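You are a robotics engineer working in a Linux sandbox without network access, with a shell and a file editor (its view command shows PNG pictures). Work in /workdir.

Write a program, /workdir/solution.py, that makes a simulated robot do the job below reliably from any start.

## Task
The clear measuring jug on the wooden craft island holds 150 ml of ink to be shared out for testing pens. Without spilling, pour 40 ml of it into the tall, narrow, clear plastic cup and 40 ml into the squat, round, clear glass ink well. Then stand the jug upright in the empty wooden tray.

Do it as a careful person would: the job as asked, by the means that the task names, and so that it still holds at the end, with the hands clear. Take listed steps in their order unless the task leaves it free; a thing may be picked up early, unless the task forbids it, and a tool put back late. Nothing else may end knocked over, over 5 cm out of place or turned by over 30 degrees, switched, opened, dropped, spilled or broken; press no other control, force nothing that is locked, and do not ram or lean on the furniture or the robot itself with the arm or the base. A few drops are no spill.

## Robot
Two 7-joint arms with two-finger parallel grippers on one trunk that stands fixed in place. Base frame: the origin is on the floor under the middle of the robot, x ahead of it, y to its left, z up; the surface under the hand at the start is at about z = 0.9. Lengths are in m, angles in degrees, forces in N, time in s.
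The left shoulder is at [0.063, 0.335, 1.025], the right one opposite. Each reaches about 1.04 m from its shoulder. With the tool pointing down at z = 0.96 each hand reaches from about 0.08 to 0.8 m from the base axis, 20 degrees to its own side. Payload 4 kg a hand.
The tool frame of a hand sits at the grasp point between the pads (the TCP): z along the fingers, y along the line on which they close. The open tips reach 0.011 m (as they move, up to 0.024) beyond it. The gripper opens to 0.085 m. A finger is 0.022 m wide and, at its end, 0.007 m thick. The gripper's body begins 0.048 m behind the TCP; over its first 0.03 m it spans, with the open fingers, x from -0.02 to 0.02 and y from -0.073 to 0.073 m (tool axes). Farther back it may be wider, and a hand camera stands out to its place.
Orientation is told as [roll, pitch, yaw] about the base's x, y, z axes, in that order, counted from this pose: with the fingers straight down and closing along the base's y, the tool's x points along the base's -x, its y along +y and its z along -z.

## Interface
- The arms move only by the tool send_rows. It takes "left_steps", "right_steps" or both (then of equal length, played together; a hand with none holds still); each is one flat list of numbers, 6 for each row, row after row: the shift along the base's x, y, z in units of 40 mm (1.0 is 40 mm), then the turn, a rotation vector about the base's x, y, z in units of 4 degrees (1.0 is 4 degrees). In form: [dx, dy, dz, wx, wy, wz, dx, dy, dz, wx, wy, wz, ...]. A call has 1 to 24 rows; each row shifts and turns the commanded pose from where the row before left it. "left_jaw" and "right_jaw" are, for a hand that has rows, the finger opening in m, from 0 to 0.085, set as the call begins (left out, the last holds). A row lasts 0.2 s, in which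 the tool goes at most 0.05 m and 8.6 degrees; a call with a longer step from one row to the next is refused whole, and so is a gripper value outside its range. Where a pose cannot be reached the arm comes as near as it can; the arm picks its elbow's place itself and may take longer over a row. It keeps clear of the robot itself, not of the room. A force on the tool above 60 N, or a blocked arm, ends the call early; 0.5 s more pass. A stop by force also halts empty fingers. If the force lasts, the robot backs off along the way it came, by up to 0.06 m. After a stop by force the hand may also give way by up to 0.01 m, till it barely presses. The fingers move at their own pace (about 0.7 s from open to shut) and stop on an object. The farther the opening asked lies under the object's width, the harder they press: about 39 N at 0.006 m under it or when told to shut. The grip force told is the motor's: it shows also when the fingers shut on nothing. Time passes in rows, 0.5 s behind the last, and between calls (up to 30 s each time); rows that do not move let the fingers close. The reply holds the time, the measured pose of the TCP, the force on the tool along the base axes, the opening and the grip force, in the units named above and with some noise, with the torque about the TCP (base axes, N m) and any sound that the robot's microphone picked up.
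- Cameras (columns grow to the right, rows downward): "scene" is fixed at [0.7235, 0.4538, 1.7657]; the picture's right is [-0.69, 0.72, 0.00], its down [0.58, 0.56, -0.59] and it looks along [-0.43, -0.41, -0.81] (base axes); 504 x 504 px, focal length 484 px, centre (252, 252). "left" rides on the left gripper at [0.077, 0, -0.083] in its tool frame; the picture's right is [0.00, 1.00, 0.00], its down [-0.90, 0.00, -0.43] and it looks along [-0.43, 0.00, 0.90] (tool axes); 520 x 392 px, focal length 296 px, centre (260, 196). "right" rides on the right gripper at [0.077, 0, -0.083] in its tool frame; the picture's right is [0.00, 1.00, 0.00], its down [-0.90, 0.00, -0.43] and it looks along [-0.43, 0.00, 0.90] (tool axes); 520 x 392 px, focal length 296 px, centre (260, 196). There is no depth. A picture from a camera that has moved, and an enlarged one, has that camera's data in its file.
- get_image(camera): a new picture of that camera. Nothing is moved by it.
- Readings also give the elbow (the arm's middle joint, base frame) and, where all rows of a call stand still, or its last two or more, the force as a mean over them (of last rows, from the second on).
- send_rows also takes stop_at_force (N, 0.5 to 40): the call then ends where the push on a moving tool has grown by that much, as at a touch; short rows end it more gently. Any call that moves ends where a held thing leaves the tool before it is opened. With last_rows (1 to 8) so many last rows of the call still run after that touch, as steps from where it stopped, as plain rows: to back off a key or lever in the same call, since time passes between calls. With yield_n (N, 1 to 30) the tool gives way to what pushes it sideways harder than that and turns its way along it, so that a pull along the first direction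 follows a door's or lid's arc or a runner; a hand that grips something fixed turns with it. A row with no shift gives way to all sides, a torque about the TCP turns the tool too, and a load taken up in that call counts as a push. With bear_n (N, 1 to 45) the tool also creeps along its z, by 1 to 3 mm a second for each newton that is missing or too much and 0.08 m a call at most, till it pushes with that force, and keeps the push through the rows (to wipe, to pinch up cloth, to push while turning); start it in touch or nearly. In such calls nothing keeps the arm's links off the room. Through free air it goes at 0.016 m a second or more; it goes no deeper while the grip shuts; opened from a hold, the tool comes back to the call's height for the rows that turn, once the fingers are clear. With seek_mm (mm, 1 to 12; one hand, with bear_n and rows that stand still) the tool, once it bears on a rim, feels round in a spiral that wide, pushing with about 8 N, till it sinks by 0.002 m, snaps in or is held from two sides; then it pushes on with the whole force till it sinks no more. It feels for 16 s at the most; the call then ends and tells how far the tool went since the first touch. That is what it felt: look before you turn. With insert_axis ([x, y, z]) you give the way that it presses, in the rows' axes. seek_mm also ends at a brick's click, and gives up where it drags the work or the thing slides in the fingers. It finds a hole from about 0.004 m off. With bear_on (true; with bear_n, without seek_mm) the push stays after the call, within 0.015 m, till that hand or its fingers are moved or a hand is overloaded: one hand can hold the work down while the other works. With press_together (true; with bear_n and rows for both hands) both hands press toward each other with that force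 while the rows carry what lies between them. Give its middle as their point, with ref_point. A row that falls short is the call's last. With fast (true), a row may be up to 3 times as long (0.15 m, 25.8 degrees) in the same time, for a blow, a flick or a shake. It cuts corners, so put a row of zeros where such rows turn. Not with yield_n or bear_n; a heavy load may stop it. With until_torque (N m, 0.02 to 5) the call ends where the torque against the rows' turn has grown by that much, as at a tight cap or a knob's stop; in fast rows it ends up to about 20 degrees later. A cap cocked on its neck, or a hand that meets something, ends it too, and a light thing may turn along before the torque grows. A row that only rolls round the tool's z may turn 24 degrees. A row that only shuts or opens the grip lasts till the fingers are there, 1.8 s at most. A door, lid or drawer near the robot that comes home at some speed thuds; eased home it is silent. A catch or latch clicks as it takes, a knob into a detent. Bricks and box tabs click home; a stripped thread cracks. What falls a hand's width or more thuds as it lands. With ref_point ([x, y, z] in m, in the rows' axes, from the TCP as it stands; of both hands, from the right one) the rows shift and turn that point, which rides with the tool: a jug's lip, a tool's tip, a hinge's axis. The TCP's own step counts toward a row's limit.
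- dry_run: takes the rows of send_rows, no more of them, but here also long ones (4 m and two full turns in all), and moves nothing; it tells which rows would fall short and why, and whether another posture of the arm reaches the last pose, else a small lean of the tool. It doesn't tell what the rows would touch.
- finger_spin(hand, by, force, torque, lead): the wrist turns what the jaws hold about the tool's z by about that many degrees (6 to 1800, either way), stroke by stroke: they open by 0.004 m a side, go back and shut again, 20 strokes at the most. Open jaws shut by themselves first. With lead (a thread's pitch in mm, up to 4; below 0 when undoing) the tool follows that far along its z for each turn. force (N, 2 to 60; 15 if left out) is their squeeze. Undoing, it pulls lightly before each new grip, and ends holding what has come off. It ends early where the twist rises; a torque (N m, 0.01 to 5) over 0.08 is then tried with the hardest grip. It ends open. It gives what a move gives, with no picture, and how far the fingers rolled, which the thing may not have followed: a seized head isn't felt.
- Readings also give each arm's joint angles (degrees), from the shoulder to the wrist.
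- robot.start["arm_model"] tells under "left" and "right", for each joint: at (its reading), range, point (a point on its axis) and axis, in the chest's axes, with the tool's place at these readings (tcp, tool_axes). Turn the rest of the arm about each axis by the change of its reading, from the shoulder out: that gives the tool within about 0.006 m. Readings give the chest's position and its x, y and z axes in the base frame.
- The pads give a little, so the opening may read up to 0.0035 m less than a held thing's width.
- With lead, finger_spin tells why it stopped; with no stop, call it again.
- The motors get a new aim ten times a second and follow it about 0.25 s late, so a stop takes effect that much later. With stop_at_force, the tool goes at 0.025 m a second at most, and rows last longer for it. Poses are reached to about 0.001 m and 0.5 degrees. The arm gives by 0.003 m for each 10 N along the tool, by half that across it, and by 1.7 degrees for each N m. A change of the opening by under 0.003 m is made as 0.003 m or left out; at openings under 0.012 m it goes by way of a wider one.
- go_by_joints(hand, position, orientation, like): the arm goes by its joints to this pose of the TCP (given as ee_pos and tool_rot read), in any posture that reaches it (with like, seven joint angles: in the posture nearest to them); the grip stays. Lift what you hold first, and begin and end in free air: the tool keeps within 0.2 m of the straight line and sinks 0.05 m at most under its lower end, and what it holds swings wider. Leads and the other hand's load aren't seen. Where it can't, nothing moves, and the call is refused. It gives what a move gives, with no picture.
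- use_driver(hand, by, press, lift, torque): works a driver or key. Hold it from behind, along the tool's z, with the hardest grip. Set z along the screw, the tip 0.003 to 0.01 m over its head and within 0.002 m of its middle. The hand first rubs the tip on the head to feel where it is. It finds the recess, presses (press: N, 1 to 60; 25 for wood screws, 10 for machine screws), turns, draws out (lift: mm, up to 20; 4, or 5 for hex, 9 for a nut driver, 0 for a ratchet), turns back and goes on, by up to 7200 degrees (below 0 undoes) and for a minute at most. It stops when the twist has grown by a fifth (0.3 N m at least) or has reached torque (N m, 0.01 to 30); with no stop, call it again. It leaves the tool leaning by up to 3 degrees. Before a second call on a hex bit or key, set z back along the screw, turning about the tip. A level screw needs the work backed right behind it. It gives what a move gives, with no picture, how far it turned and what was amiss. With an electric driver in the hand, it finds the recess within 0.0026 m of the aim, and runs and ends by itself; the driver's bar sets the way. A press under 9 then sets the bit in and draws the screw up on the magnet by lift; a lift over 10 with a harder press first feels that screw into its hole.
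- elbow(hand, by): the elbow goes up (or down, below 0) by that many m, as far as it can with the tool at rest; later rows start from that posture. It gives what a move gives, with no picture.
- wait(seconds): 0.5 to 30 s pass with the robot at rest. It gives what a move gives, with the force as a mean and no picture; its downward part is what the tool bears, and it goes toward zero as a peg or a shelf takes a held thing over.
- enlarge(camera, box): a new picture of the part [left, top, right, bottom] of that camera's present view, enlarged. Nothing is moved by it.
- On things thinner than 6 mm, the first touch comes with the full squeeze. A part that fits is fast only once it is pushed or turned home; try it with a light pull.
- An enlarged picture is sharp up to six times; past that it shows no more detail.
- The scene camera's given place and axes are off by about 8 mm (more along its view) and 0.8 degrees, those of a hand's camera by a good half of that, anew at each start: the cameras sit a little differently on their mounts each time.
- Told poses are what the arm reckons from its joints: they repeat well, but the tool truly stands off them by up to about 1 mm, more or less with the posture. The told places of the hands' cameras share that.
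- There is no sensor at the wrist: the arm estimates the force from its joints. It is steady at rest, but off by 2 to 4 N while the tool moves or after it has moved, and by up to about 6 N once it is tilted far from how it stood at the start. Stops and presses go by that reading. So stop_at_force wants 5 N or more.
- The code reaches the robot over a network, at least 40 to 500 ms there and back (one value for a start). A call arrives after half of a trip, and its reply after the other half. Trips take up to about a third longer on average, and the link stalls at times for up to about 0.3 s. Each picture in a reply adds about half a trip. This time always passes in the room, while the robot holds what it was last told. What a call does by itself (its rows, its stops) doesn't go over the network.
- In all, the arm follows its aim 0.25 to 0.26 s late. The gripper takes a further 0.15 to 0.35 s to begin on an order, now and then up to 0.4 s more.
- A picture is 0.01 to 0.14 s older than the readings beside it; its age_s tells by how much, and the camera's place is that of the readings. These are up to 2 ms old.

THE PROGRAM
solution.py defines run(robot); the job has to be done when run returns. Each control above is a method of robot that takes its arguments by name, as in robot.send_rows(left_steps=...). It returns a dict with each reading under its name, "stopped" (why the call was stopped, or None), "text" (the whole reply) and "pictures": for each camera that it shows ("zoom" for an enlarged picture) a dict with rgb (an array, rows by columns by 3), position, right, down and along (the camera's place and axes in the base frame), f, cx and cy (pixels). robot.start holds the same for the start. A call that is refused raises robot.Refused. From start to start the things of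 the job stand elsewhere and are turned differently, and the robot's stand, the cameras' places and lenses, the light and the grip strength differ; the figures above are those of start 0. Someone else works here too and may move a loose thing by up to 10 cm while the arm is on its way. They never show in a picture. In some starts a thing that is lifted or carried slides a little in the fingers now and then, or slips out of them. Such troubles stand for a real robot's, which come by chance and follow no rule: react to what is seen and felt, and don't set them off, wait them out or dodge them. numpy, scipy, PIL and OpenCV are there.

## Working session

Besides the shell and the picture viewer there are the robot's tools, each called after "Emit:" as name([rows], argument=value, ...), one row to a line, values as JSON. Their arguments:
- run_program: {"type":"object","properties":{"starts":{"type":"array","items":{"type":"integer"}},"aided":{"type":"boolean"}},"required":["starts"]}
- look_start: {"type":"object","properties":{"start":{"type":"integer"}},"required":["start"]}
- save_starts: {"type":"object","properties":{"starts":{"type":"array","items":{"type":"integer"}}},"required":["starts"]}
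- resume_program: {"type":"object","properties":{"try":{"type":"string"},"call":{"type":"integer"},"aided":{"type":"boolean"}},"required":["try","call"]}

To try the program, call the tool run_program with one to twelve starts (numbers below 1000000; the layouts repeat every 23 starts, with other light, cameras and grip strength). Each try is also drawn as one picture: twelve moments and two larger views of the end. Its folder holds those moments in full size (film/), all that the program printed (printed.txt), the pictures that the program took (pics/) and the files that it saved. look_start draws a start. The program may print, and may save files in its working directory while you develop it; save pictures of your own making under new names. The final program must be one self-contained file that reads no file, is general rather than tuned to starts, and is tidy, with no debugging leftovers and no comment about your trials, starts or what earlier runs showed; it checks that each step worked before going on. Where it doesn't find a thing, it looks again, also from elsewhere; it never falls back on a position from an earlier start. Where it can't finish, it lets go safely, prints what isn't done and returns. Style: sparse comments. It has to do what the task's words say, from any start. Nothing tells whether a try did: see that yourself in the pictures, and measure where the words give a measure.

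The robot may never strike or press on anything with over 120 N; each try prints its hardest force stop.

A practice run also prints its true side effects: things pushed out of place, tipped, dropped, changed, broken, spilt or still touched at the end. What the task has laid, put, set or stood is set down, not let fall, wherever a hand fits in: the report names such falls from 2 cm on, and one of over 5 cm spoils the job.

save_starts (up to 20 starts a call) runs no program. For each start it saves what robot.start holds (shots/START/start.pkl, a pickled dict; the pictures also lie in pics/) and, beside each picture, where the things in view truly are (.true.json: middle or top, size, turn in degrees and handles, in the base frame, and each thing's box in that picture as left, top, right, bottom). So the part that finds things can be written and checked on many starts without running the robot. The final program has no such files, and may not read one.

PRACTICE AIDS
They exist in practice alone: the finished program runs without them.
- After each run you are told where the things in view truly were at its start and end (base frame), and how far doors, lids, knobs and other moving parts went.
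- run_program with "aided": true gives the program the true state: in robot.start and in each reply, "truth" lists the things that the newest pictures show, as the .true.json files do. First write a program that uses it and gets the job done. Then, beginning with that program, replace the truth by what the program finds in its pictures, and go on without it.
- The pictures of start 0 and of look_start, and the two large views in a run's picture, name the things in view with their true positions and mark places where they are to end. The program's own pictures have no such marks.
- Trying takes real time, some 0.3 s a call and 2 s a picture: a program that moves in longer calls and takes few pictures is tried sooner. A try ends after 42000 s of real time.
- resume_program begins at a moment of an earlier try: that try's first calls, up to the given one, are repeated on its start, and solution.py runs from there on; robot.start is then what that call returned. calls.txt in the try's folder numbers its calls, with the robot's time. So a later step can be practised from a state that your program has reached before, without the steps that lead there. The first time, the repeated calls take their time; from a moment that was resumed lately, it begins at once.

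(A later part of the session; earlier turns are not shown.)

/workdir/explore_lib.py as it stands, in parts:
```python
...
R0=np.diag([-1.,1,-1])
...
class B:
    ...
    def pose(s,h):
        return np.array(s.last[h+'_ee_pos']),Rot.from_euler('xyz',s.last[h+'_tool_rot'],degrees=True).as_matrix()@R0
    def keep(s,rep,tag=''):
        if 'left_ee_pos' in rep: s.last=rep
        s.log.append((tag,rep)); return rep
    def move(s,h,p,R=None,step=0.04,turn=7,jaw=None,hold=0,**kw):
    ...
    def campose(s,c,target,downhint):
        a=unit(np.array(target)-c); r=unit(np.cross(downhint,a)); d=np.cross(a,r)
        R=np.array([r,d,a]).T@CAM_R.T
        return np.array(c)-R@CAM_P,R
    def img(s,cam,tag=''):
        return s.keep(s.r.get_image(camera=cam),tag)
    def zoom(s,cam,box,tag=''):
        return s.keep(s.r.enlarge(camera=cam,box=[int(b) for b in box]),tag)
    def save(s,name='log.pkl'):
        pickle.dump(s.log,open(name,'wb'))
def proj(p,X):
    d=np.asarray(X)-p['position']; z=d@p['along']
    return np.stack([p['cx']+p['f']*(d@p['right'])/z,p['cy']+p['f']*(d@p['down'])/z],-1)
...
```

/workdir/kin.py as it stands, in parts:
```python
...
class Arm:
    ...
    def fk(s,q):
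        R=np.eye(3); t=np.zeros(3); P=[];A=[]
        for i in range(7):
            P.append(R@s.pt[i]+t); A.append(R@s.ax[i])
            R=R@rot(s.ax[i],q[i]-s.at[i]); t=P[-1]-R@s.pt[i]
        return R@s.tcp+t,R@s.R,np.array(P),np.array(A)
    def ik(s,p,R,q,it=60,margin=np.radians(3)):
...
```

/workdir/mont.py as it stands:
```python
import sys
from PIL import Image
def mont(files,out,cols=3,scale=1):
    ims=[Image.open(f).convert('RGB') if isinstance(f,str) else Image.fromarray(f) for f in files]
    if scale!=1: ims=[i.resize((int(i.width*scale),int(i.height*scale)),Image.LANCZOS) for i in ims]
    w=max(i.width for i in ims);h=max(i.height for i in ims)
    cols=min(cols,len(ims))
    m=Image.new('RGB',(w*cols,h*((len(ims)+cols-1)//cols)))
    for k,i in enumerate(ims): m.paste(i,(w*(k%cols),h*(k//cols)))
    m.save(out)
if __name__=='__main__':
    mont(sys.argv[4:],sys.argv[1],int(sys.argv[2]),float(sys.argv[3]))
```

```bash
cd /workdir; cat > plan.py <<'EOF'
HAND=np.array([[0,.048,0,.014],[0,-.048,0,.014],[0,.055,-.04,.02],[0,-.055,-.04,.02],[0,.05,-.07,.025],[0,-.05,-.07,.025],
 [0,0,-.085,.04],[0,0,-.125,.045],[0,0,-.17,.048],[0,0,-.22,.048],[0,0,-.27,.05],[0,0,-.31,.055],[.083,0,-.097,.033],[.055,.025,-.16,.03],[.055,-.025,-.16,.03]])
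def spheres(arm,q):
    p,R,P,A=arm.fk(q)
    S=[np.c_[p+HAND[:,:3]@R.T,HAND[:,3]]]
    for a,b,n in((P[3],P[5],6),(P[1],P[3],6)):
        S.append(np.c_[np.linspace(a,b,n),np.full(n,.06)])
    return np.vstack(S)
def clearance(S,obst,other=None):
    d=np.where(S[:,0]>0.15,S[:,2]-S[:,3]-0.9,1).min()
    for x,y,r,top in obst:
        dr=np.hypot(S[:,0]-x,S[:,1]-y)-r; dz=S[:,2]-top
        d=min(d,(np.hypot(np.maximum(dr,0),np.maximum(dz,0))-S[:,3]).min())
    d=min(d,(np.hypot(S[:,0]+0.0,S[:,1])-S[:,3]-0.04).min())
    if other is not None:
        d=min(d,(np.linalg.norm(S[:,None,:3]-other[None,:,:3],axis=2)-S[:,None,3]-other[None,:,3]).min()-0.02)
    return d
class P(B):
    def __init__(s,robot):
        B.__init__(s,robot); s.arm={h:Arm(robot.start,h) for h in('left','right')}; s.obst=[]
        s.rng=np.random.default_rng(0)
    def q(s,h): return np.radians(s.last[h+'_joint angles'])
    def oth(s,h):
        o='left' if h=='right' else 'right'
        return spheres(s.arm[o],s.q(o))
    def pathclear(s,h,q0,q1):
        o=s.oth(h); n=int(np.abs(q1-q0).max()/0.08)+2
        return min(clearance(spheres(s.arm[h],q),s.obst,o) for q in np.linspace(q0,q1,n)[1:])
    def sols(s,h,p,R,n=6):
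        a=s.arm[h]; out=[]
        seeds=[s.q(h),a.at]+[a.at+s.rng.normal(size=7)*[.5,.3,.6,.3,1.5,1.0,2] for _ in range(n)]
        o=s.oth(h)
        for q in seeds:
            q=a.ik(p,R,np.clip(q,a.lo,a.hi))
            if q is not None and clearance(spheres(a,q),s.obst,o)>0.015 and a.fk(q)[2][3][2]>1.15: out.append(q)
        return out
    def goq(s,h,q):
        p,R,_,_=s.arm[h].fk(q)
        rep=s.keep(s.r.go_by_joints(hand=h,position=[float(x) for x in p],orientation=[float(x) for x in Rot.from_matrix(R@R0).as_euler('xyz',degrees=True)],like=[float(x) for x in np.degrees(q)]),'goq')
        s.cmd[h]=(p,R)
        print('goq',h,rep['time_s'],rep['stopped'],np.degrees(q).round(0),rep[h+'_joint angles'],(s.pose(h)[0]-p).round(4))
    def goany(s,h,poses):
        q0=s.q(h); C=[q for p,R in poses for q in s.sols(h,p,R)]
        C.sort(key=lambda q:np.linalg.norm(q-q0))
        for q in C[:8]:
            try:
                if s.pathclear(h,q0,q)>0.012: s.goq(h,q); return True
                for k in range(60):
                    m=(q+q0)/2+s.rng.normal(size=7)*.25*[1,1,1,1,1,1,0]
                    m=np.clip(m,s.arm[h].lo+.1,s.arm[h].hi-.1)
                    if s.pathclear(h,q0,m)>0.012 and s.pathclear(h,m,q)>0.012:
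                        s.goq(h,m); s.goq(h,q); return True
            except s.r.Refused as e: print('refused',e); q0=s.q(h)
        print('no way',h,len(C)); return False
    def look(s,h,c,target,hints):
        return s.goany(h,[s.campose(np.array(c),target,d) for d in hints])
    def zoomat(s,h,pic,X,half,tag):
        u=proj(pic,X); w=pic['f']*half/((X-pic['position'])@pic['along']); hh=w*392/520
        box=[max(0,u[0]-w),max(0,u[1]-hh),min(520,u[0]+w),min(392,u[1]+hh)]
        return s.zoom(h,box,tag)
EOF
cat explore_lib.py kin.py plan.py > solution.py; cat >> solution.py <<'EOF'
def run(robot):
    b=P(robot)
    T={t['name']:t for t in robot.start['truth']}
    J,C,W,Y=[np.array(T[n]['centre']) for n in('measuring jug','pen cup','ink well','finished work tray')]
    b.obst=[(J[0],J[1],.09,1.045),(C[0],C[1],.03,.985),(W[0],W[1],.03,.945),(Y[0],Y[1],.16,.935),(.4,-.4,.08,1.07)]
    yaw=np.radians(T['measuring jug']['yaw'])
    def view(h,X,az,el,d,half,tag):
        az,el=np.radians([az,el]); c=X+d*np.array([np.cos(az)*np.cos(el),np.sin(az)*np.cos(el),np.sin(el)])
        hints=[[0,0,1],[0,0,-1]] if el<1.2 else [[np.cos(a),np.sin(a),0] for a in np.arange(0,6.2,np.pi/4)]
        if b.look(h,c,X,hints):
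            pic=b.img(h,tag)['pictures'][h]; b.zoomat(h,pic,X,half,tag)
    b.move('right',[0.3,-0.4,1.2])
    view('left',J,0,89.9,.33,.125,'jug')
    view('left',J,126,12,.3,.125,'jug')
    view('left',J,171,30,.3,.125,'jug')
    view('left',J,81,15,.3,.125,'jug')
    view('left',J,36,8,.3,.125,'jug')
    view('left',J,36,50,.3,.125,'jug')
    view('left',C,0,89.9,.22,.045,'cup')
    view('left',W,0,89.9,.22,.05,'well')
    b.look('left',[.35,.6,1.25],[.5,.6,.9],[[1,0,0]])
    view('right',J,216,8,.3,.125,'jug')
    view('right',J,306,15,.3,.125,'jug')
    view('right',J,260,40,.3,.125,'jug')
    view('right',C,276,15,.22,.07,'cup')
    view('right',C,231,25,.22,.07,'cup')
    view('right',W,260,20,.22,.05,'well')
    view('right',W,200,10,.2,.05,'well')
    b.save()
EOF
```

```text
(no output)
```

Emit:
run_program(starts=[0], aided=true)

```text
start 0: the program ran to its end; ended at 83 s after 40 calls; force stops 0; side effects: none; picture: runs/004_start0/film.png
truly, at the start (base frame, m): measuring jug middle [0.447, 0.284, 0.972], turned 126.0 degrees; pen cup middle [0.523, 0.05, 0.942], turned 6.0 degrees; ink well middle [0.325, 0.09, 0.923], turned 130.0 degrees; finished work tray middle [0.369, -0.186, 0.917], turned -3.0 degrees; paste pump middle [0.415, -0.4, 1.044], slid to -0.0 (shut 0.0, open 0.013); paste dispenser middle [0.396, -0.4, 0.956], turned 90.0 degrees; swatch card middle [0.65, -0.01, 0.901], turned 0.0 degrees; ink swab middle [0.6, 0.134, 0.904], turned 90.0 degrees; paste pot middle [0.496, -0.4, 0.923], turned 0.0 degrees
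truly, at the end (base frame, m): measuring jug middle [0.447, 0.284, 0.972], turned 126.0 degrees; pen cup middle [0.523, 0.05, 0.942], turned 6.0 degrees; ink well middle [0.325, 0.09, 0.923], turned 130.0 degrees; finished work tray middle [0.369, -0.186, 0.917], turned -3.0 degrees; wrapping cloth middle [0.46, 0.57, 0.9], its own corners [[0.299, 0.391, 0.9], [0.639, 0.409, 0.9], [0.621, 0.749, 0.9], [0.281, 0.731, 0.9]], 100% lying open; ink swab middle [0.6, 0.134, 0.904], turned 90.0 degrees; swatch card middle [0.65, -0.01, 0.901], turned 0.0 degrees; cordless iron middle [0.4, 0.93, 0.976], turned 0.0 degrees; paste dispenser middle [0.396, -0.4, 0.956], turned 90.0 degrees; paste pump middle [0.415, -0.4, 1.044], slid to -0.0 (shut 0.0, open 0.013); paste pot middle [0.496, -0.4, 0.923], turned 0.0 degrees
truly, parts that move: paste pump slides from 0 (shut) to 13 (open) mm: -0 at the start, -0 to -0 on the way, -0 at the end; cordless iron heat dial turns from 0 (shut) to 270 (open) degrees: 0 at the start, 0 to 0 on the way, 0 at the end
goq left 6.2 None [ -0.  13.  23.  71. -30. 106. 108.] [-0.4, 13.1, 23.5, 70.7, -29.5, 106.4, 107.6] [-0.0003  0.0005 -0.0002]
goq left 18.6 None [ 57. -26. 106. 120. 152. -68. 116.] [55.7, -28.9, 102.6, 119.6, 154.5, -66.6, 112.9] [0.0002 0.0001 0.0004]
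goq left 24.8 None [-24. -36.  -5. 128. 158. -58.  34.] [-22.9, -36.6, -4.8, 128.4, 158.8, -58.1, 33.8] [-0.0003  0.0002 -0.0002]
goq left 31.5 None [ -33.   41.   11.   65.  142. -114.  140.] [-34.5, 40.9, 8.4, 65.3, 143.4, -113.1, 139.1] [ 0.0003 -0.     -0.0004]
no way left 0
goq left 34.6 None [  -5.   32.    3.   47.  171. -113.  149.] [-4.9, 31.8, 3.0, 47.5, 170.9, -113.2, 148.9] [-0.0002 -0.0001  0.0001]
goq left 37.5 None [ 19.  40.  16.  44. 169. -98. 128.] [19.2, 39.8, 16.6, 43.6, 168.7, -98.2, 128.5] [ 0.0005  0.0001 -0.0001]
goq left 40.9 None [ 78.  39.  59.  70. 171. -80. 108.] [78.5, 39.3, 59.4, 69.6, 171.2, -79.9, 107.7] [-0.0004  0.0001  0.0001]
goq left 46.0 None [  78.   47.   77.   73.  150. -113.   39.] [77.8, 46.5, 75.4, 73.0, 151.0, -112.3, 38.3] [0.0001 0.0003 0.0002]
goq left 50.1 None [  18.   33.   92.   58.  134. -111.   50.] [17.4, 31.9, 88.7, 57.9, 135.5, -110.1, 48.7] [-0.0002  0.0005 -0.0002]
goq left 51.9 None [  -0.   31.   73.   60.  151. -109.   61.] [-0.1, 30.9, 73.1, 60.2, 150.9, -108.3, 61.1] [-0.0004 -0.0001 -0.0004]
no way right 0
goq right 66.0 None [ 27.  64.  21.  19. -70. 108. -86.] [26.5, 63.7, 17.9, 18.3, -66.5, 107.2, -86.8] [-0.     -0.0003  0.0007]
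goq right 69.6 None [  69.   29.   40.   65.  -37.   76. -131.] [67.8, 28.3, 38.9, 65.1, -35.9, 75.3, -131.0] [ 0.0002 -0.0005  0.0004]
goq right 75.0 None [ 24.  36.  30.  89. -67.  83. -56.] [23.6, 35.9, 29.5, 89.1, -66.4, 82.6, -56.7] [0.0004 0.0006 0.0002]
goq right 79.2 None [  62.   10.   39.  117.  -54.   28. -112.] [61.6, 10.4, 38.1, 116.7, -53.1, 28.0, -112.7] [ 0.0003  0.0001 -0.0003]
goq right 83.0 None [ 55.   3.  29. 135. -74.  37. -67.] [55.0, 3.2, 28.6, 134.5, -73.9, 37.4, -66.9] [-0.     -0.0006  0.    ]
no way right 0
```

```bash
cd /workdir; ls runs/004_start0/pics/*zoom.png; python3 mont.py tmp/m.png 4 1 runs/004_start0/pics/*zoom.png
```

```text
runs/004_start0/pics/005_zoom.png
runs/004_start0/pics/009_zoom.png
runs/004_start0/pics/013_zoom.png
runs/004_start0/pics/017_zoom.png
runs/004_start0/pics/020_zoom.png
runs/004_start0/pics/025_zoom.png
runs/004_start0/pics/029_zoom.png
runs/004_start0/pics/036_zoom.png
runs/004_start0/pics/039_zoom.png
runs/004_start0/pics/043_zoom.png
runs/004_start0/pics/046_zoom.png
runs/004_start0/pics/050_zoom.png
```

View /workdir/tmp/m.png

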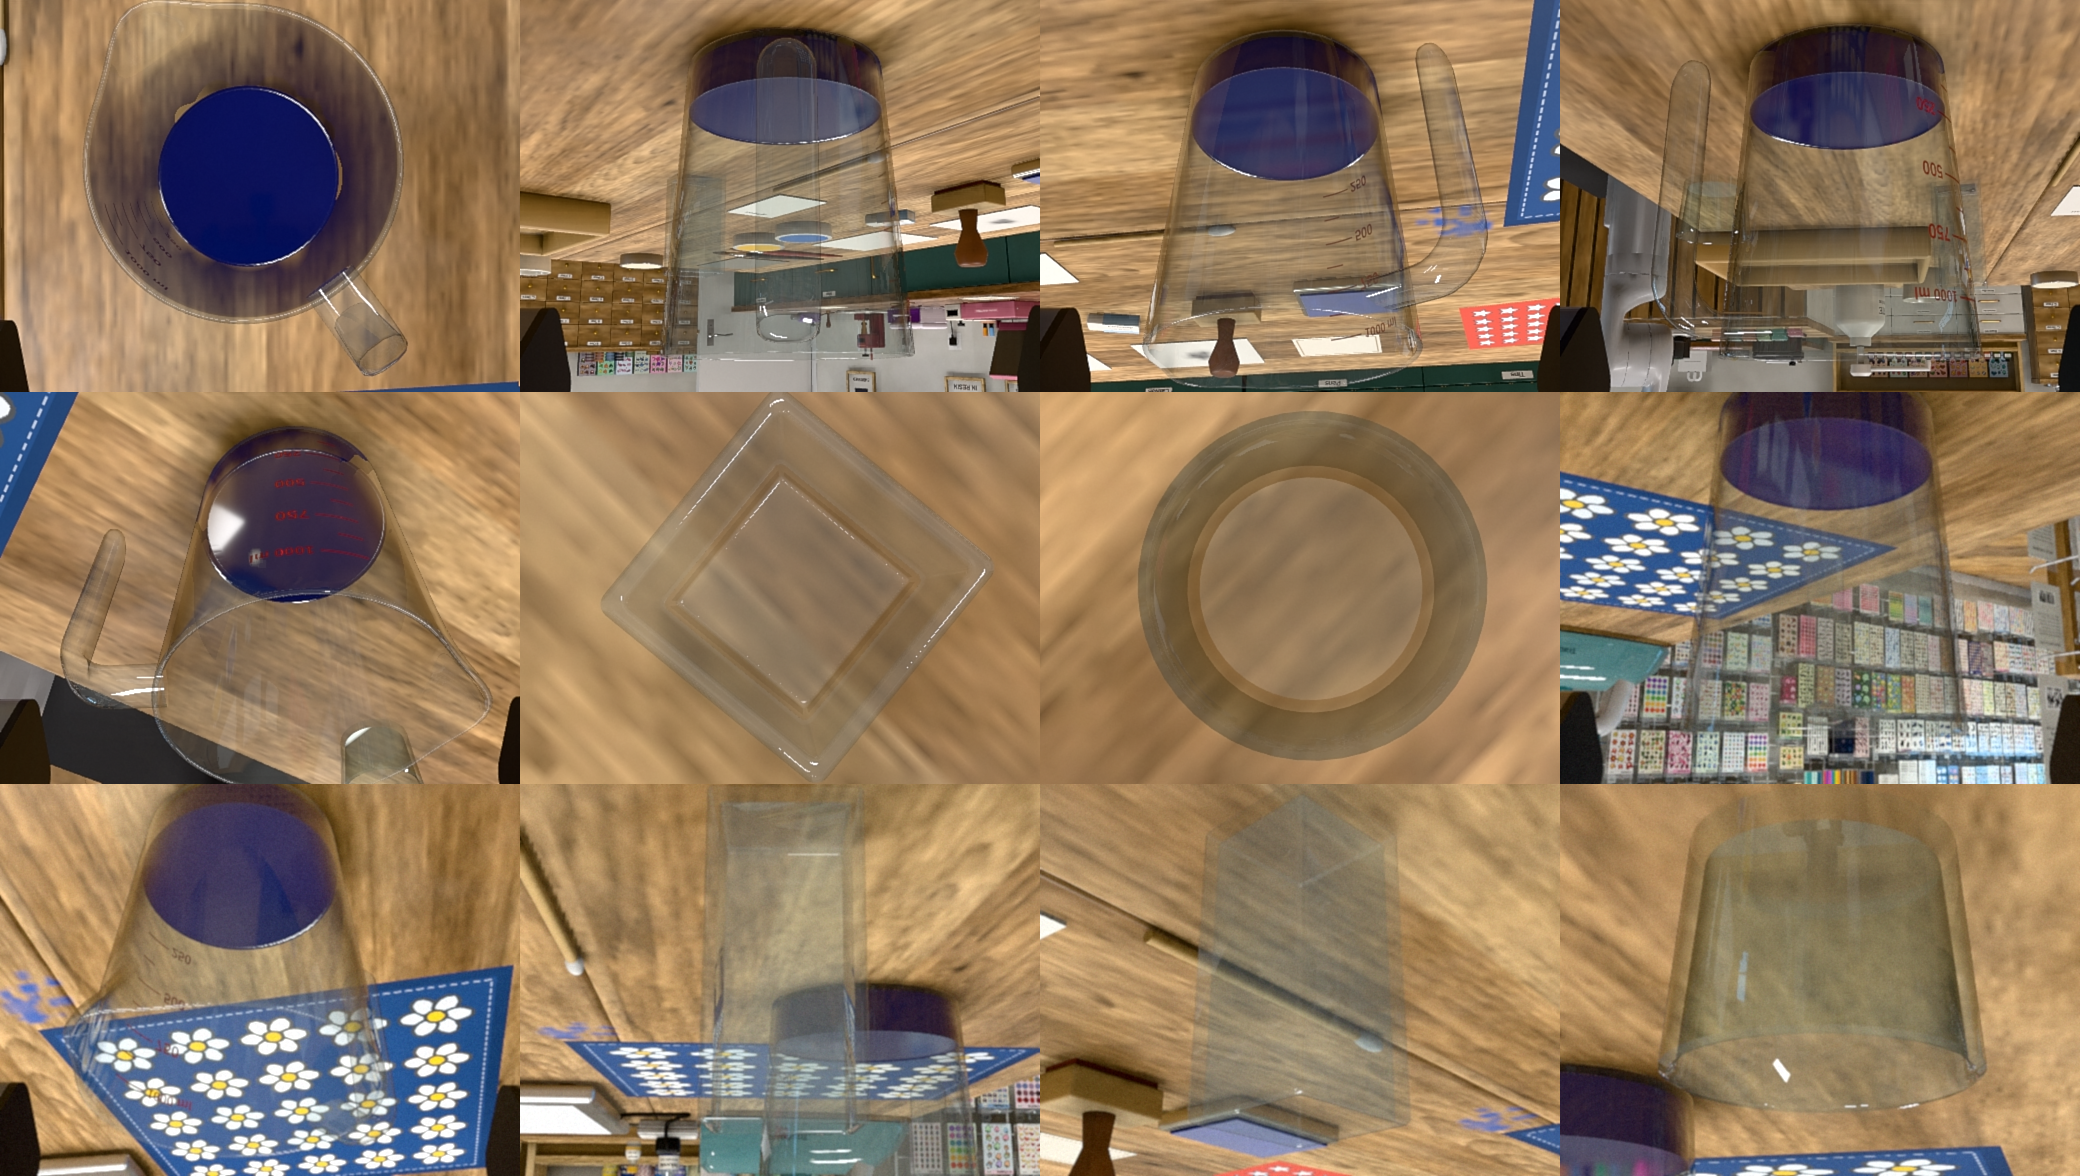

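```bash
cd /workdir; cat > cal0.py <<'EOF'
import numpy as np, cv2, pickle, sys
from scipy.spatial.transform import Rotation as Rot
from scipy.optimize import least_squares
class View:
    def __init__(s,name,pic):
        s.name=name; s.rgb=pic['rgb']; s.f,s.cx,s.cy=pic['f'],pic['cx'],pic['cy']
        s.p0=np.array(pic['position']); s.R0=Rot.from_matrix(np.array([pic['right'],pic['down'],pic['along']]).T).as_matrix()
        s.fix(np.zeros(8))
    def fix(s,c):
        s.p=s.p0+s.R0@c[:3]; s.R=s.R0@Rot.from_rotvec(c[3:6]).as_matrix(); s.ff=s.f*(1+c[6]); s.k=c[7]
    def proj(s,X):
        d=(np.asarray(X)-s.p)@s.R; n=d[...,:2]/np.maximum(d[...,2:],1e-3)
        n=n*(1+s.k*np.minimum((n**2).sum(-1,keepdims=True),2))
        return n*s.ff+[s.cx-.5,s.cy-.5]
    def ray(s,u):
        n=(np.asarray(u,float)-[s.cx-.5,s.cy-.5])/s.ff; m=n
        for _ in range(4): m=n/(1+s.k*(m**2).sum(-1,keepdims=True))
        return np.concatenate([m,np.ones_like(m[...,:1])],-1)@s.R.T
    def back(s,u,z):
        r=s.ray(u); return s.p+r*((z-s.p[2])/r[...,2:])
def grid(z,res=.001):
    X,Y=np.meshgrid(np.arange(.22,.8,res),np.arange(-.4,.6,res),indexing='ij')
    return np.dstack([X,Y,np.full_like(X,z)])
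def flat(v,G):
    u=v.proj(G).astype(np.float32); g=np.log(cv2.cvtColor(v.rgb,cv2.COLOR_RGB2GRAY).astype(np.float32)+8)
    im=cv2.remap(g,u[...,0],u[...,1],cv2.INTER_CUBIC)
    h,w=g.shape; d=G-v.p; dist=np.linalg.norm(d,axis=-1)
    ok=(u[...,0]>1)&(u[...,0]<w-2)&(u[...,1]>1)&(u[...,1]<h-2)&(im>np.log(50))&(d@v.R[:,2]>0)&(-d[...,2]/dist>.3)
    im=cv2.GaussianBlur(im,(0,0),1.2)-cv2.GaussianBlur(im,(0,0),6)
    return im,cv2.erode(ok.astype(np.uint8),np.ones((61,61)))>0
def match(A,Bv,G,S):
    (a,ma),(b,mb)=A,Bv; out=[]; r=22
    for i in range(60,a.shape[0]-60,30):
        for j in range(60,a.shape[1]-60,30):
            if not(ma[i,j] and mb[i,j]): continue
            c=cv2.matchTemplate(b[i-r-S:i+r+S+1,j-r-S:j+r+S+1],a[i-r:i+r+1,j-r:j+r+1],cv2.TM_CCOEFF_NORMED)
            _,m,_,(x,y)=cv2.minMaxLoc(c)
            if m<.8 or not(0<x<2*S and 0<y<2*S): continue
            H=np.array([[c[y+1,x]+c[y-1,x]-2*m,(c[y+1,x+1]+c[y-1,x-1]-c[y+1,x-1]-c[y-1,x+1])/4],[0,c[y,x+1]+c[y,x-1]-2*m]]);H[1,0]=H[0,1]
            if np.linalg.eigvalsh(H)[1]>-.004: continue
            d=-np.linalg.solve(H,[(c[y+1,x]-c[y-1,x])/2,(c[y,x+1]-c[y,x-1])/2])
            if np.abs(d).max()>1.5: continue
            out.append([G[i,j],G[i,j]+[(y-S+d[0])*.001,(x-S+d[1])*.001,0]])
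    return np.array(out)
def calibrate(V,free=False,per=False):
    names=sorted({v.name for v in V}); x=np.zeros(8*len(names)+1+6*len(V)*per)
    sig=np.r_[np.tile([.005,.005,.005,.01,.01,.01,.02 if free else 1e-6,.02 if free else 1e-6],len(names)),.005,np.tile([5e-4]*3+[1e-3]*3,len(V)*per)]
    n=8*len(names)
    def setp(x):
        for i,v in enumerate(V):
            c=x[8*names.index(v.name):][:8].copy()
            if per: c[:6]+=x[n+1+6*i:][:6]
            v.fix(c)
        return .9+x[n]
    for S in(25,8,4):
        z=setp(x); G=grid(z); F=[flat(v,G) for v in V]; M=[]
        for i in range(len(V)):
            for j in range(i):
                m=match(F[i],F[j],G,S)
                if len(m)>3: M.append((i,j,V[i].proj(m[:,0]),V[j].proj(m[:,1])))
        def res(y):
            z=setp(y*sig)
            return np.concatenate([((V[i].back(a,z)-V[j].back(b,z))[:,:2]/.0005).ravel() for i,j,a,b in M]+[y])
        r=least_squares(res,x/sig,loss='soft_l1'); x=r.x*sig; setp(x)
        print(S,len(M),sum(len(m[2]) for m in M),'med err mm',np.median(np.abs(r.fun))*.5,'z',x[n])
        for k,nm in enumerate(names): print('  ',nm,(x[8*k:8*k+3]*1000).round(2),np.degrees(x[8*k+3:8*k+6]).round(3),x[8*k+6:8*k+8].round(4))
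    if per: print((x[n+1:].reshape(-1,6)*1000).round(2))
    return x
def load(run):
    log=pickle.load(open(run+'/log.pkl','rb')); V=[];Z=[];cam=None
    for tag,r in log:
        for k,p in r['pictures'].items():
            if k!='zoom': cam=k; V.append(View(k,p)); V[-1].tag=tag
            else: Z.append(View(cam,p)); Z[-1].tag=tag; Z[-1].parent=V[-1]
    return V,Z
if __name__=='__main__':
    V,Z=load('runs/004_start0')
    st=pickle.load(open('shots/0/start.pkl','rb'))
    V+= [View(k,p) for k,p in st['pictures'].items()]
    calibrate(V); calibrate(V,True); calibrate(V,True,True)
EOF
time python3 cal0.py
```

```text
25 90 3010 med err mm 0.5619317236547072 z 0.00032725894971180885
   left [-2.71  2.18  2.12] [0.438 0.073 0.197] [-0.  0.]
   right [-0.77  1.99  2.73] [-0.7    0.051 -0.382] [0. 0.]
   scene [-3.9   1.9  -5.24] [ 0.08  -0.567  0.56 ] [-0. -0.]
8 92 3248 med err mm 0.5732461220919194 z 0.00029797179456859767
   left [-2.88  2.17  2.18] [0.443 0.096 0.196] [-0. -0.]
   right [-0.83  1.91  2.74] [-0.731  0.053 -0.401] [0. 0.]
   scene [-3.3   2.54 -5.21] [ 0.117 -0.608  0.545] [-0. -0.]
4 92 3183 med err mm 0.5639279715482087 z 0.0002936753452313427
   left [-2.77  2.08  2.13] [0.428 0.084 0.184] [-0. -0.]
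   right [-0.83  1.94  2.71] [-0.735  0.056 -0.422] [0. 0.]
   scene [-3.23  2.73 -5.27] [ 0.129 -0.611  0.548] [-0.  0.]
25 90 3010 med err mm 0.5599395576926236 z 0.00033950156350731115
   left [-2.68  2.23  2.58] [0.448 0.069 0.191] [-0.0018  0.0015]
   right [-1.06  1.98  1.7 ] [-0.707  0.095 -0.375] [0.0026 0.002 ]
   scene [-4.73  2.    0.27] [ 0.089 -0.525  0.54 ] [-0.0056 -0.0049]
8 92 3267 med err mm 0.5685209868346863 z 0.00030738986426895635
   left [-2.8   2.2   2.64] [0.449 0.086 0.193] [-0.0016  0.0005]
   right [-1.07  1.89  1.64] [-0.74   0.086 -0.391] [0.0029 0.0014]
   scene [-4.76  2.9   5.95] [ 0.143 -0.532  0.521] [-0.0116 -0.0081]
4 92 3206 med err mm 0.5615701390579986 z 0.0003012388202285103
   left [-2.69  2.09  2.93] [0.431 0.071 0.178] [-0.0026  0.0007]
   right [-1.12  1.92  1.66] [-0.741  0.094 -0.413] [0.0027 0.0015]
   scene [-4.33  2.92  4.26] [ 0.145 -0.556  0.526] [-0.01   -0.0066]
25 90 3010 med err mm 0.12364879188986322 z -0.00025751697958583975
   left [-2.63  2.    2.96] [0.501 0.084 0.258] [ 0.0022 -0.0016]
   right [0.51 0.86 4.  ] [-0.838 -0.183 -0.276] [ 0.0003 -0.0002]
   scene [-4.96  3.36  2.17] [ 0.088 -0.445  0.626] [-0.004  -0.0055]
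8 91 3175 med err mm 0.10577072427592205 z -0.0002765914800550924
   left [-2.65  1.99  2.39] [0.495 0.091 0.266] [ 0.0029 -0.002 ]
   right [0.67 0.85 4.23] [-0.859 -0.201 -0.28 ] [-0.0014 -0.0008]
   scene [-5.02  3.4   4.23] [ 0.102 -0.44   0.627] [-0.007  -0.0084]
4 91 3168 med err mm 0.10010447315256243 z -0.00026873276163879477
   left [-2.63  2.04  2.32] [0.493 0.086 0.266] [ 0.0023 -0.0016]
   right [0.62 0.88 3.89] [-0.855 -0.201 -0.282] [-0.0011 -0.0007]
   scene [-5.07  3.27  3.35] [ 0.102 -0.441  0.629] [-0.0068 -0.0078]
[[ 0.23 -0.06  0.02 -2.42 -0.32 -0.41]
 [-0.47 -0.12  0.15  1.16 -0.26  1.72]
 [-0.61  0.13 -0.26 -0.05  0.73  2.05]
 [ 0.09 -0.4   0.4   1.24 -1.37 -0.49]
 [ 0.64  0.03  0.29  0.98 -3.13 -1.09]
 [-0.48 -0.06 -0.86 -0.05  0.43 -0.88]
 [ 0.6   0.39 -0.01 -0.28  0.85 -0.01]
 [-0.76 -0.01  0.05 -0.54 -1.62 -2.36]
 [ 0.21  0.12  0.23 -0.38 -0.04  0.18]
 [-0.64  0.05  0.75 -0.88 -0.68 -1.15]
 [ 0.22 -0.28 -0.4  -0.26  0.63  2.31]
 [-0.04  0.07 -0.28  0.94  0.03  0.5 ]
 [-0.04  0.03  0.03  0.02 -0.06  0.07]
 [ 1.22  0.02 -0.08  3.94  1.69  0.09]
 [-0.02  0.09 -0.04 -1.82  0.98  0.58]]
real	0m41.606s
user	0m49.800s
sys	0m0.944s
```

```bash
cd /workdir; cat > meas0.py <<'EOF'
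from cal0 import *
from mont import mont
import os
V,Z=load('runs/004_start0')
st=pickle.load(open('shots/0/start.pkl','rb'))
V+= [View(k,p) for k,p in st['pictures'].items()]
calibrate(V,False,True)
for z in Z: z.p,z.R=z.parent.p,z.parent.R
pickle.dump((V,Z),open('tmp/cal004.pkl','wb'))
EOF
python3 meas0.py | tail -20; cat > rect.py <<'EOF'
from cal0 import *
from mont import mont
def rect(v,o,e1,e2,r1,r2,res,step=.01,gain=1):
    a=np.arange(r1[0],r1[1],res); b=np.arange(r2[1],r2[0],-res)
    G=np.array(o)+a[None,:,None]*np.array(e1)+b[:,None,None]*np.array(e2)
    u=v.proj(G).astype(np.float32); im=cv2.remap(v.rgb,u[...,0],u[...,1],cv2.INTER_CUBIC)
    if gain!=1:
        f=im.astype(np.float32); bl=cv2.GaussianBlur(f,(0,0),15); im=np.clip(bl+(f-bl)*gain,0,255).astype(np.uint8)
    for t in np.arange(np.ceil(r1[0]/step),r1[1]/step):
        x=int(round((t*step-r1[0])/res)); cv2.putText(im,str(int(round(t*step*1000))),(x-8,12),0,.35,(255,255,0))
        for s in np.arange(np.ceil(r2[0]/step),r2[1]/step):
            y=int(round((r2[1]-s*step)/res)); cv2.drawMarker(im,(x,y),(0,255,0),cv2.MARKER_CROSS,5)
            cv2.putText(im,str(int(round(s*step*1000))),(0,y+4),0,.35,(255,255,0))
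    return im
EOF
python3 -c "
from rect import *
V,Z=pickle.load(open('tmp/cal004.pkl','rb'))
y=np.radians(126);h=np.array([np.cos(y),np.sin(y),0]);s=np.array([-h[1],h[0],0]);c=np.array([.447,.284,.9])-.0135*h
a=rect(Z[0],c+[0,0,.144],h,s,(-.09,.11),(-.08,.08),.0002,gain=2)
b=rect(Z[4],c,h,[0,0,1],(-.09,.11),(-.005,.155),.0002,gain=2)
b2=rect(Z[3],c,h,[0,0,1],(-.09,.11),(-.005,.155),.0002,gain=2)
b3=rect(Z[1],c+.09*h,s,[0,0,1],(-.09,.11),(-.005,.155),.0002,gain=2)
mont([a,b,b2,b3],'tmp/m.png',2)
"
```

```text
   scene [-4.74  3.23 -2.68] [ 0.094 -0.455  0.649] [-0. -0.]
4 91 3170 med err mm 0.10056629000043671 z -0.00013589891458699004
   left [-2.58  2.21  3.05] [0.503 0.074 0.278] [ 0. -0.]
   right [0.62 0.97 3.59] [-0.85  -0.211 -0.273] [-0. -0.]
   scene [-4.68  3.12 -3.27] [ 0.094 -0.461  0.65 ] [-0. -0.]
[[ 0.32 -0.03  0.16 -1.9  -0.57 -0.44]
 [-0.5  -0.3   0.1   0.58 -0.1   1.51]
 [-0.63  0.11 -0.23 -0.07  0.64  1.85]
 [ 0.09 -0.62  0.4   0.61 -1.12 -0.64]
 [ 0.59  0.13  0.31  1.39 -2.73 -0.94]
 [-0.41 -0.09 -1.11  0.12  0.23 -0.74]
 [ 0.54  0.33 -0.32 -0.16  1.31  0.05]
 [-0.74  0.06 -0.   -0.33 -1.48 -2.52]
 [ 0.24  0.1   0.15 -0.34 -0.11 -0.04]
 [-0.54  0.08  0.8  -0.88 -0.75 -1.27]
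 [ 0.21 -0.31 -0.4  -0.43  0.79  2.32]
 [-0.05  0.1  -0.18  0.84 -0.07  0.49]
 [-0.03  0.03 -0.03  0.02 -0.06  0.08]
 [ 0.82 -0.07 -0.06  3.9   2.92  0.38]
 [-0.07  0.32  0.13 -1.23  1.08  0.58]]
```

View /workdir/tmp/m.png

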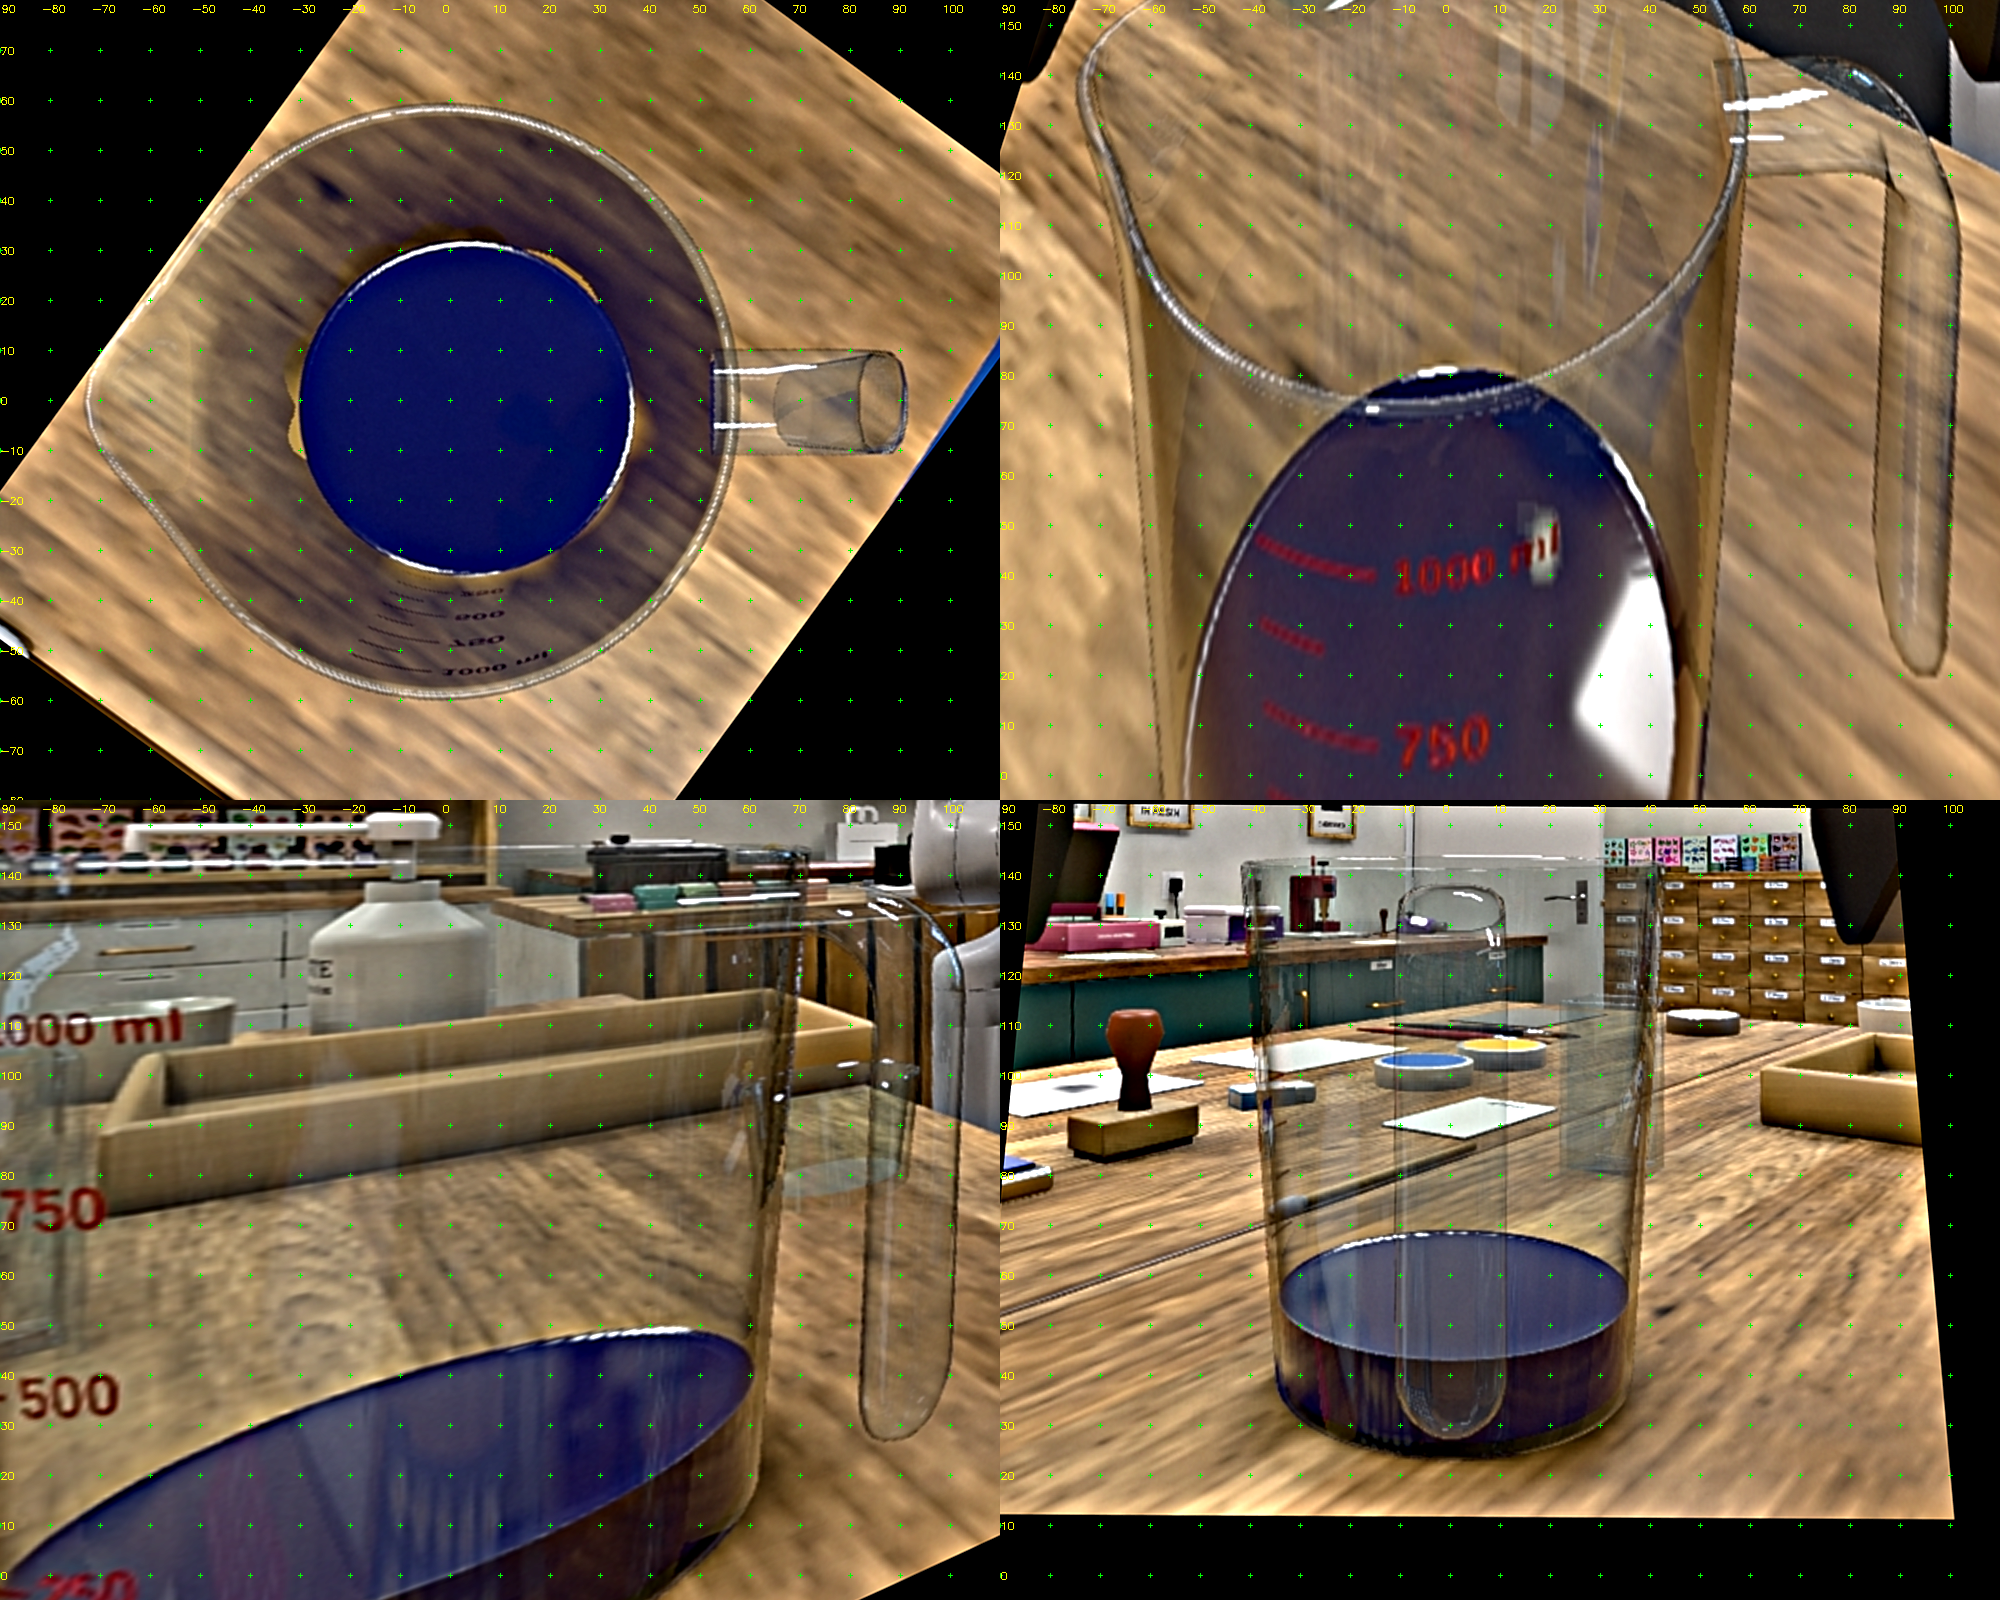

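```bash
cd /workdir; python3 -c "
from rect import *
V,Z=pickle.load(open('tmp/cal004.pkl','rb'))
y=np.radians(6);h=np.array([np.cos(y),np.sin(y),0]);s=np.array([-h[1],h[0],0]);c=np.array([.523,.05,.9]);w=np.array([.325,.09,.9])
a=rect(Z[5],c+[0,0,.085],h,s,(-.03,.03),(-.03,.03),.0001,.005,gain=3)
b=rect(Z[6],w+[0,0,.045],h,s,(-.035,.035),(-.035,.035),.0001,.005,gain=3)
y=np.radians(260);n=np.array([np.cos(y),np.sin(y),0]);t=np.array([-n[1],n[0],0])
b2=rect(Z[11],w,t,[0,0,1],(-.035,.035),(-.012,.058),.0001,.005,gain=3)
b3=rect(Z[9],c-.02*s,h,[0,0,1],(-.045,.045),(-.005,.095),.00014,.005,gain=3)
mont([a,b,b2,b3],'tmp/m.png',2)
"; cat > vol.py <<'EOF'
import numpy as np
def wedge(th,r0=47.5,r1=57.5,z0=3,lip=(-71,141)):
    th=np.radians(th); z=np.linspace(z0,143,400); r=r0+(r1-r0)*(z-z0)/140
    x=lip[0]+(lip[1]-z)/np.tan(th); c=np.clip(-x/r,-1,1); a=np.arccos(c)
    return np.trapezoid(r*r*(a-np.sin(a)*c),z)/1000
if __name__=='__main__':
    for t in range(54,78,2): print(t,wedge(t).round(1),wedge(t,lip=(-57.5,145)).round(1))
EOF
python3 vol.py
```

```text
54 339.5 519.2
56 295.8 473.6
58 254.4 428.1
60 215.4 383.5
62 179.1 340.3
64 145.6 298.8
66 114.9 259.1
68 87.3 221.4
70 62.8 185.7
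72 41.8 152.2
74 24.5 121.1
76 11.3 92.4
```

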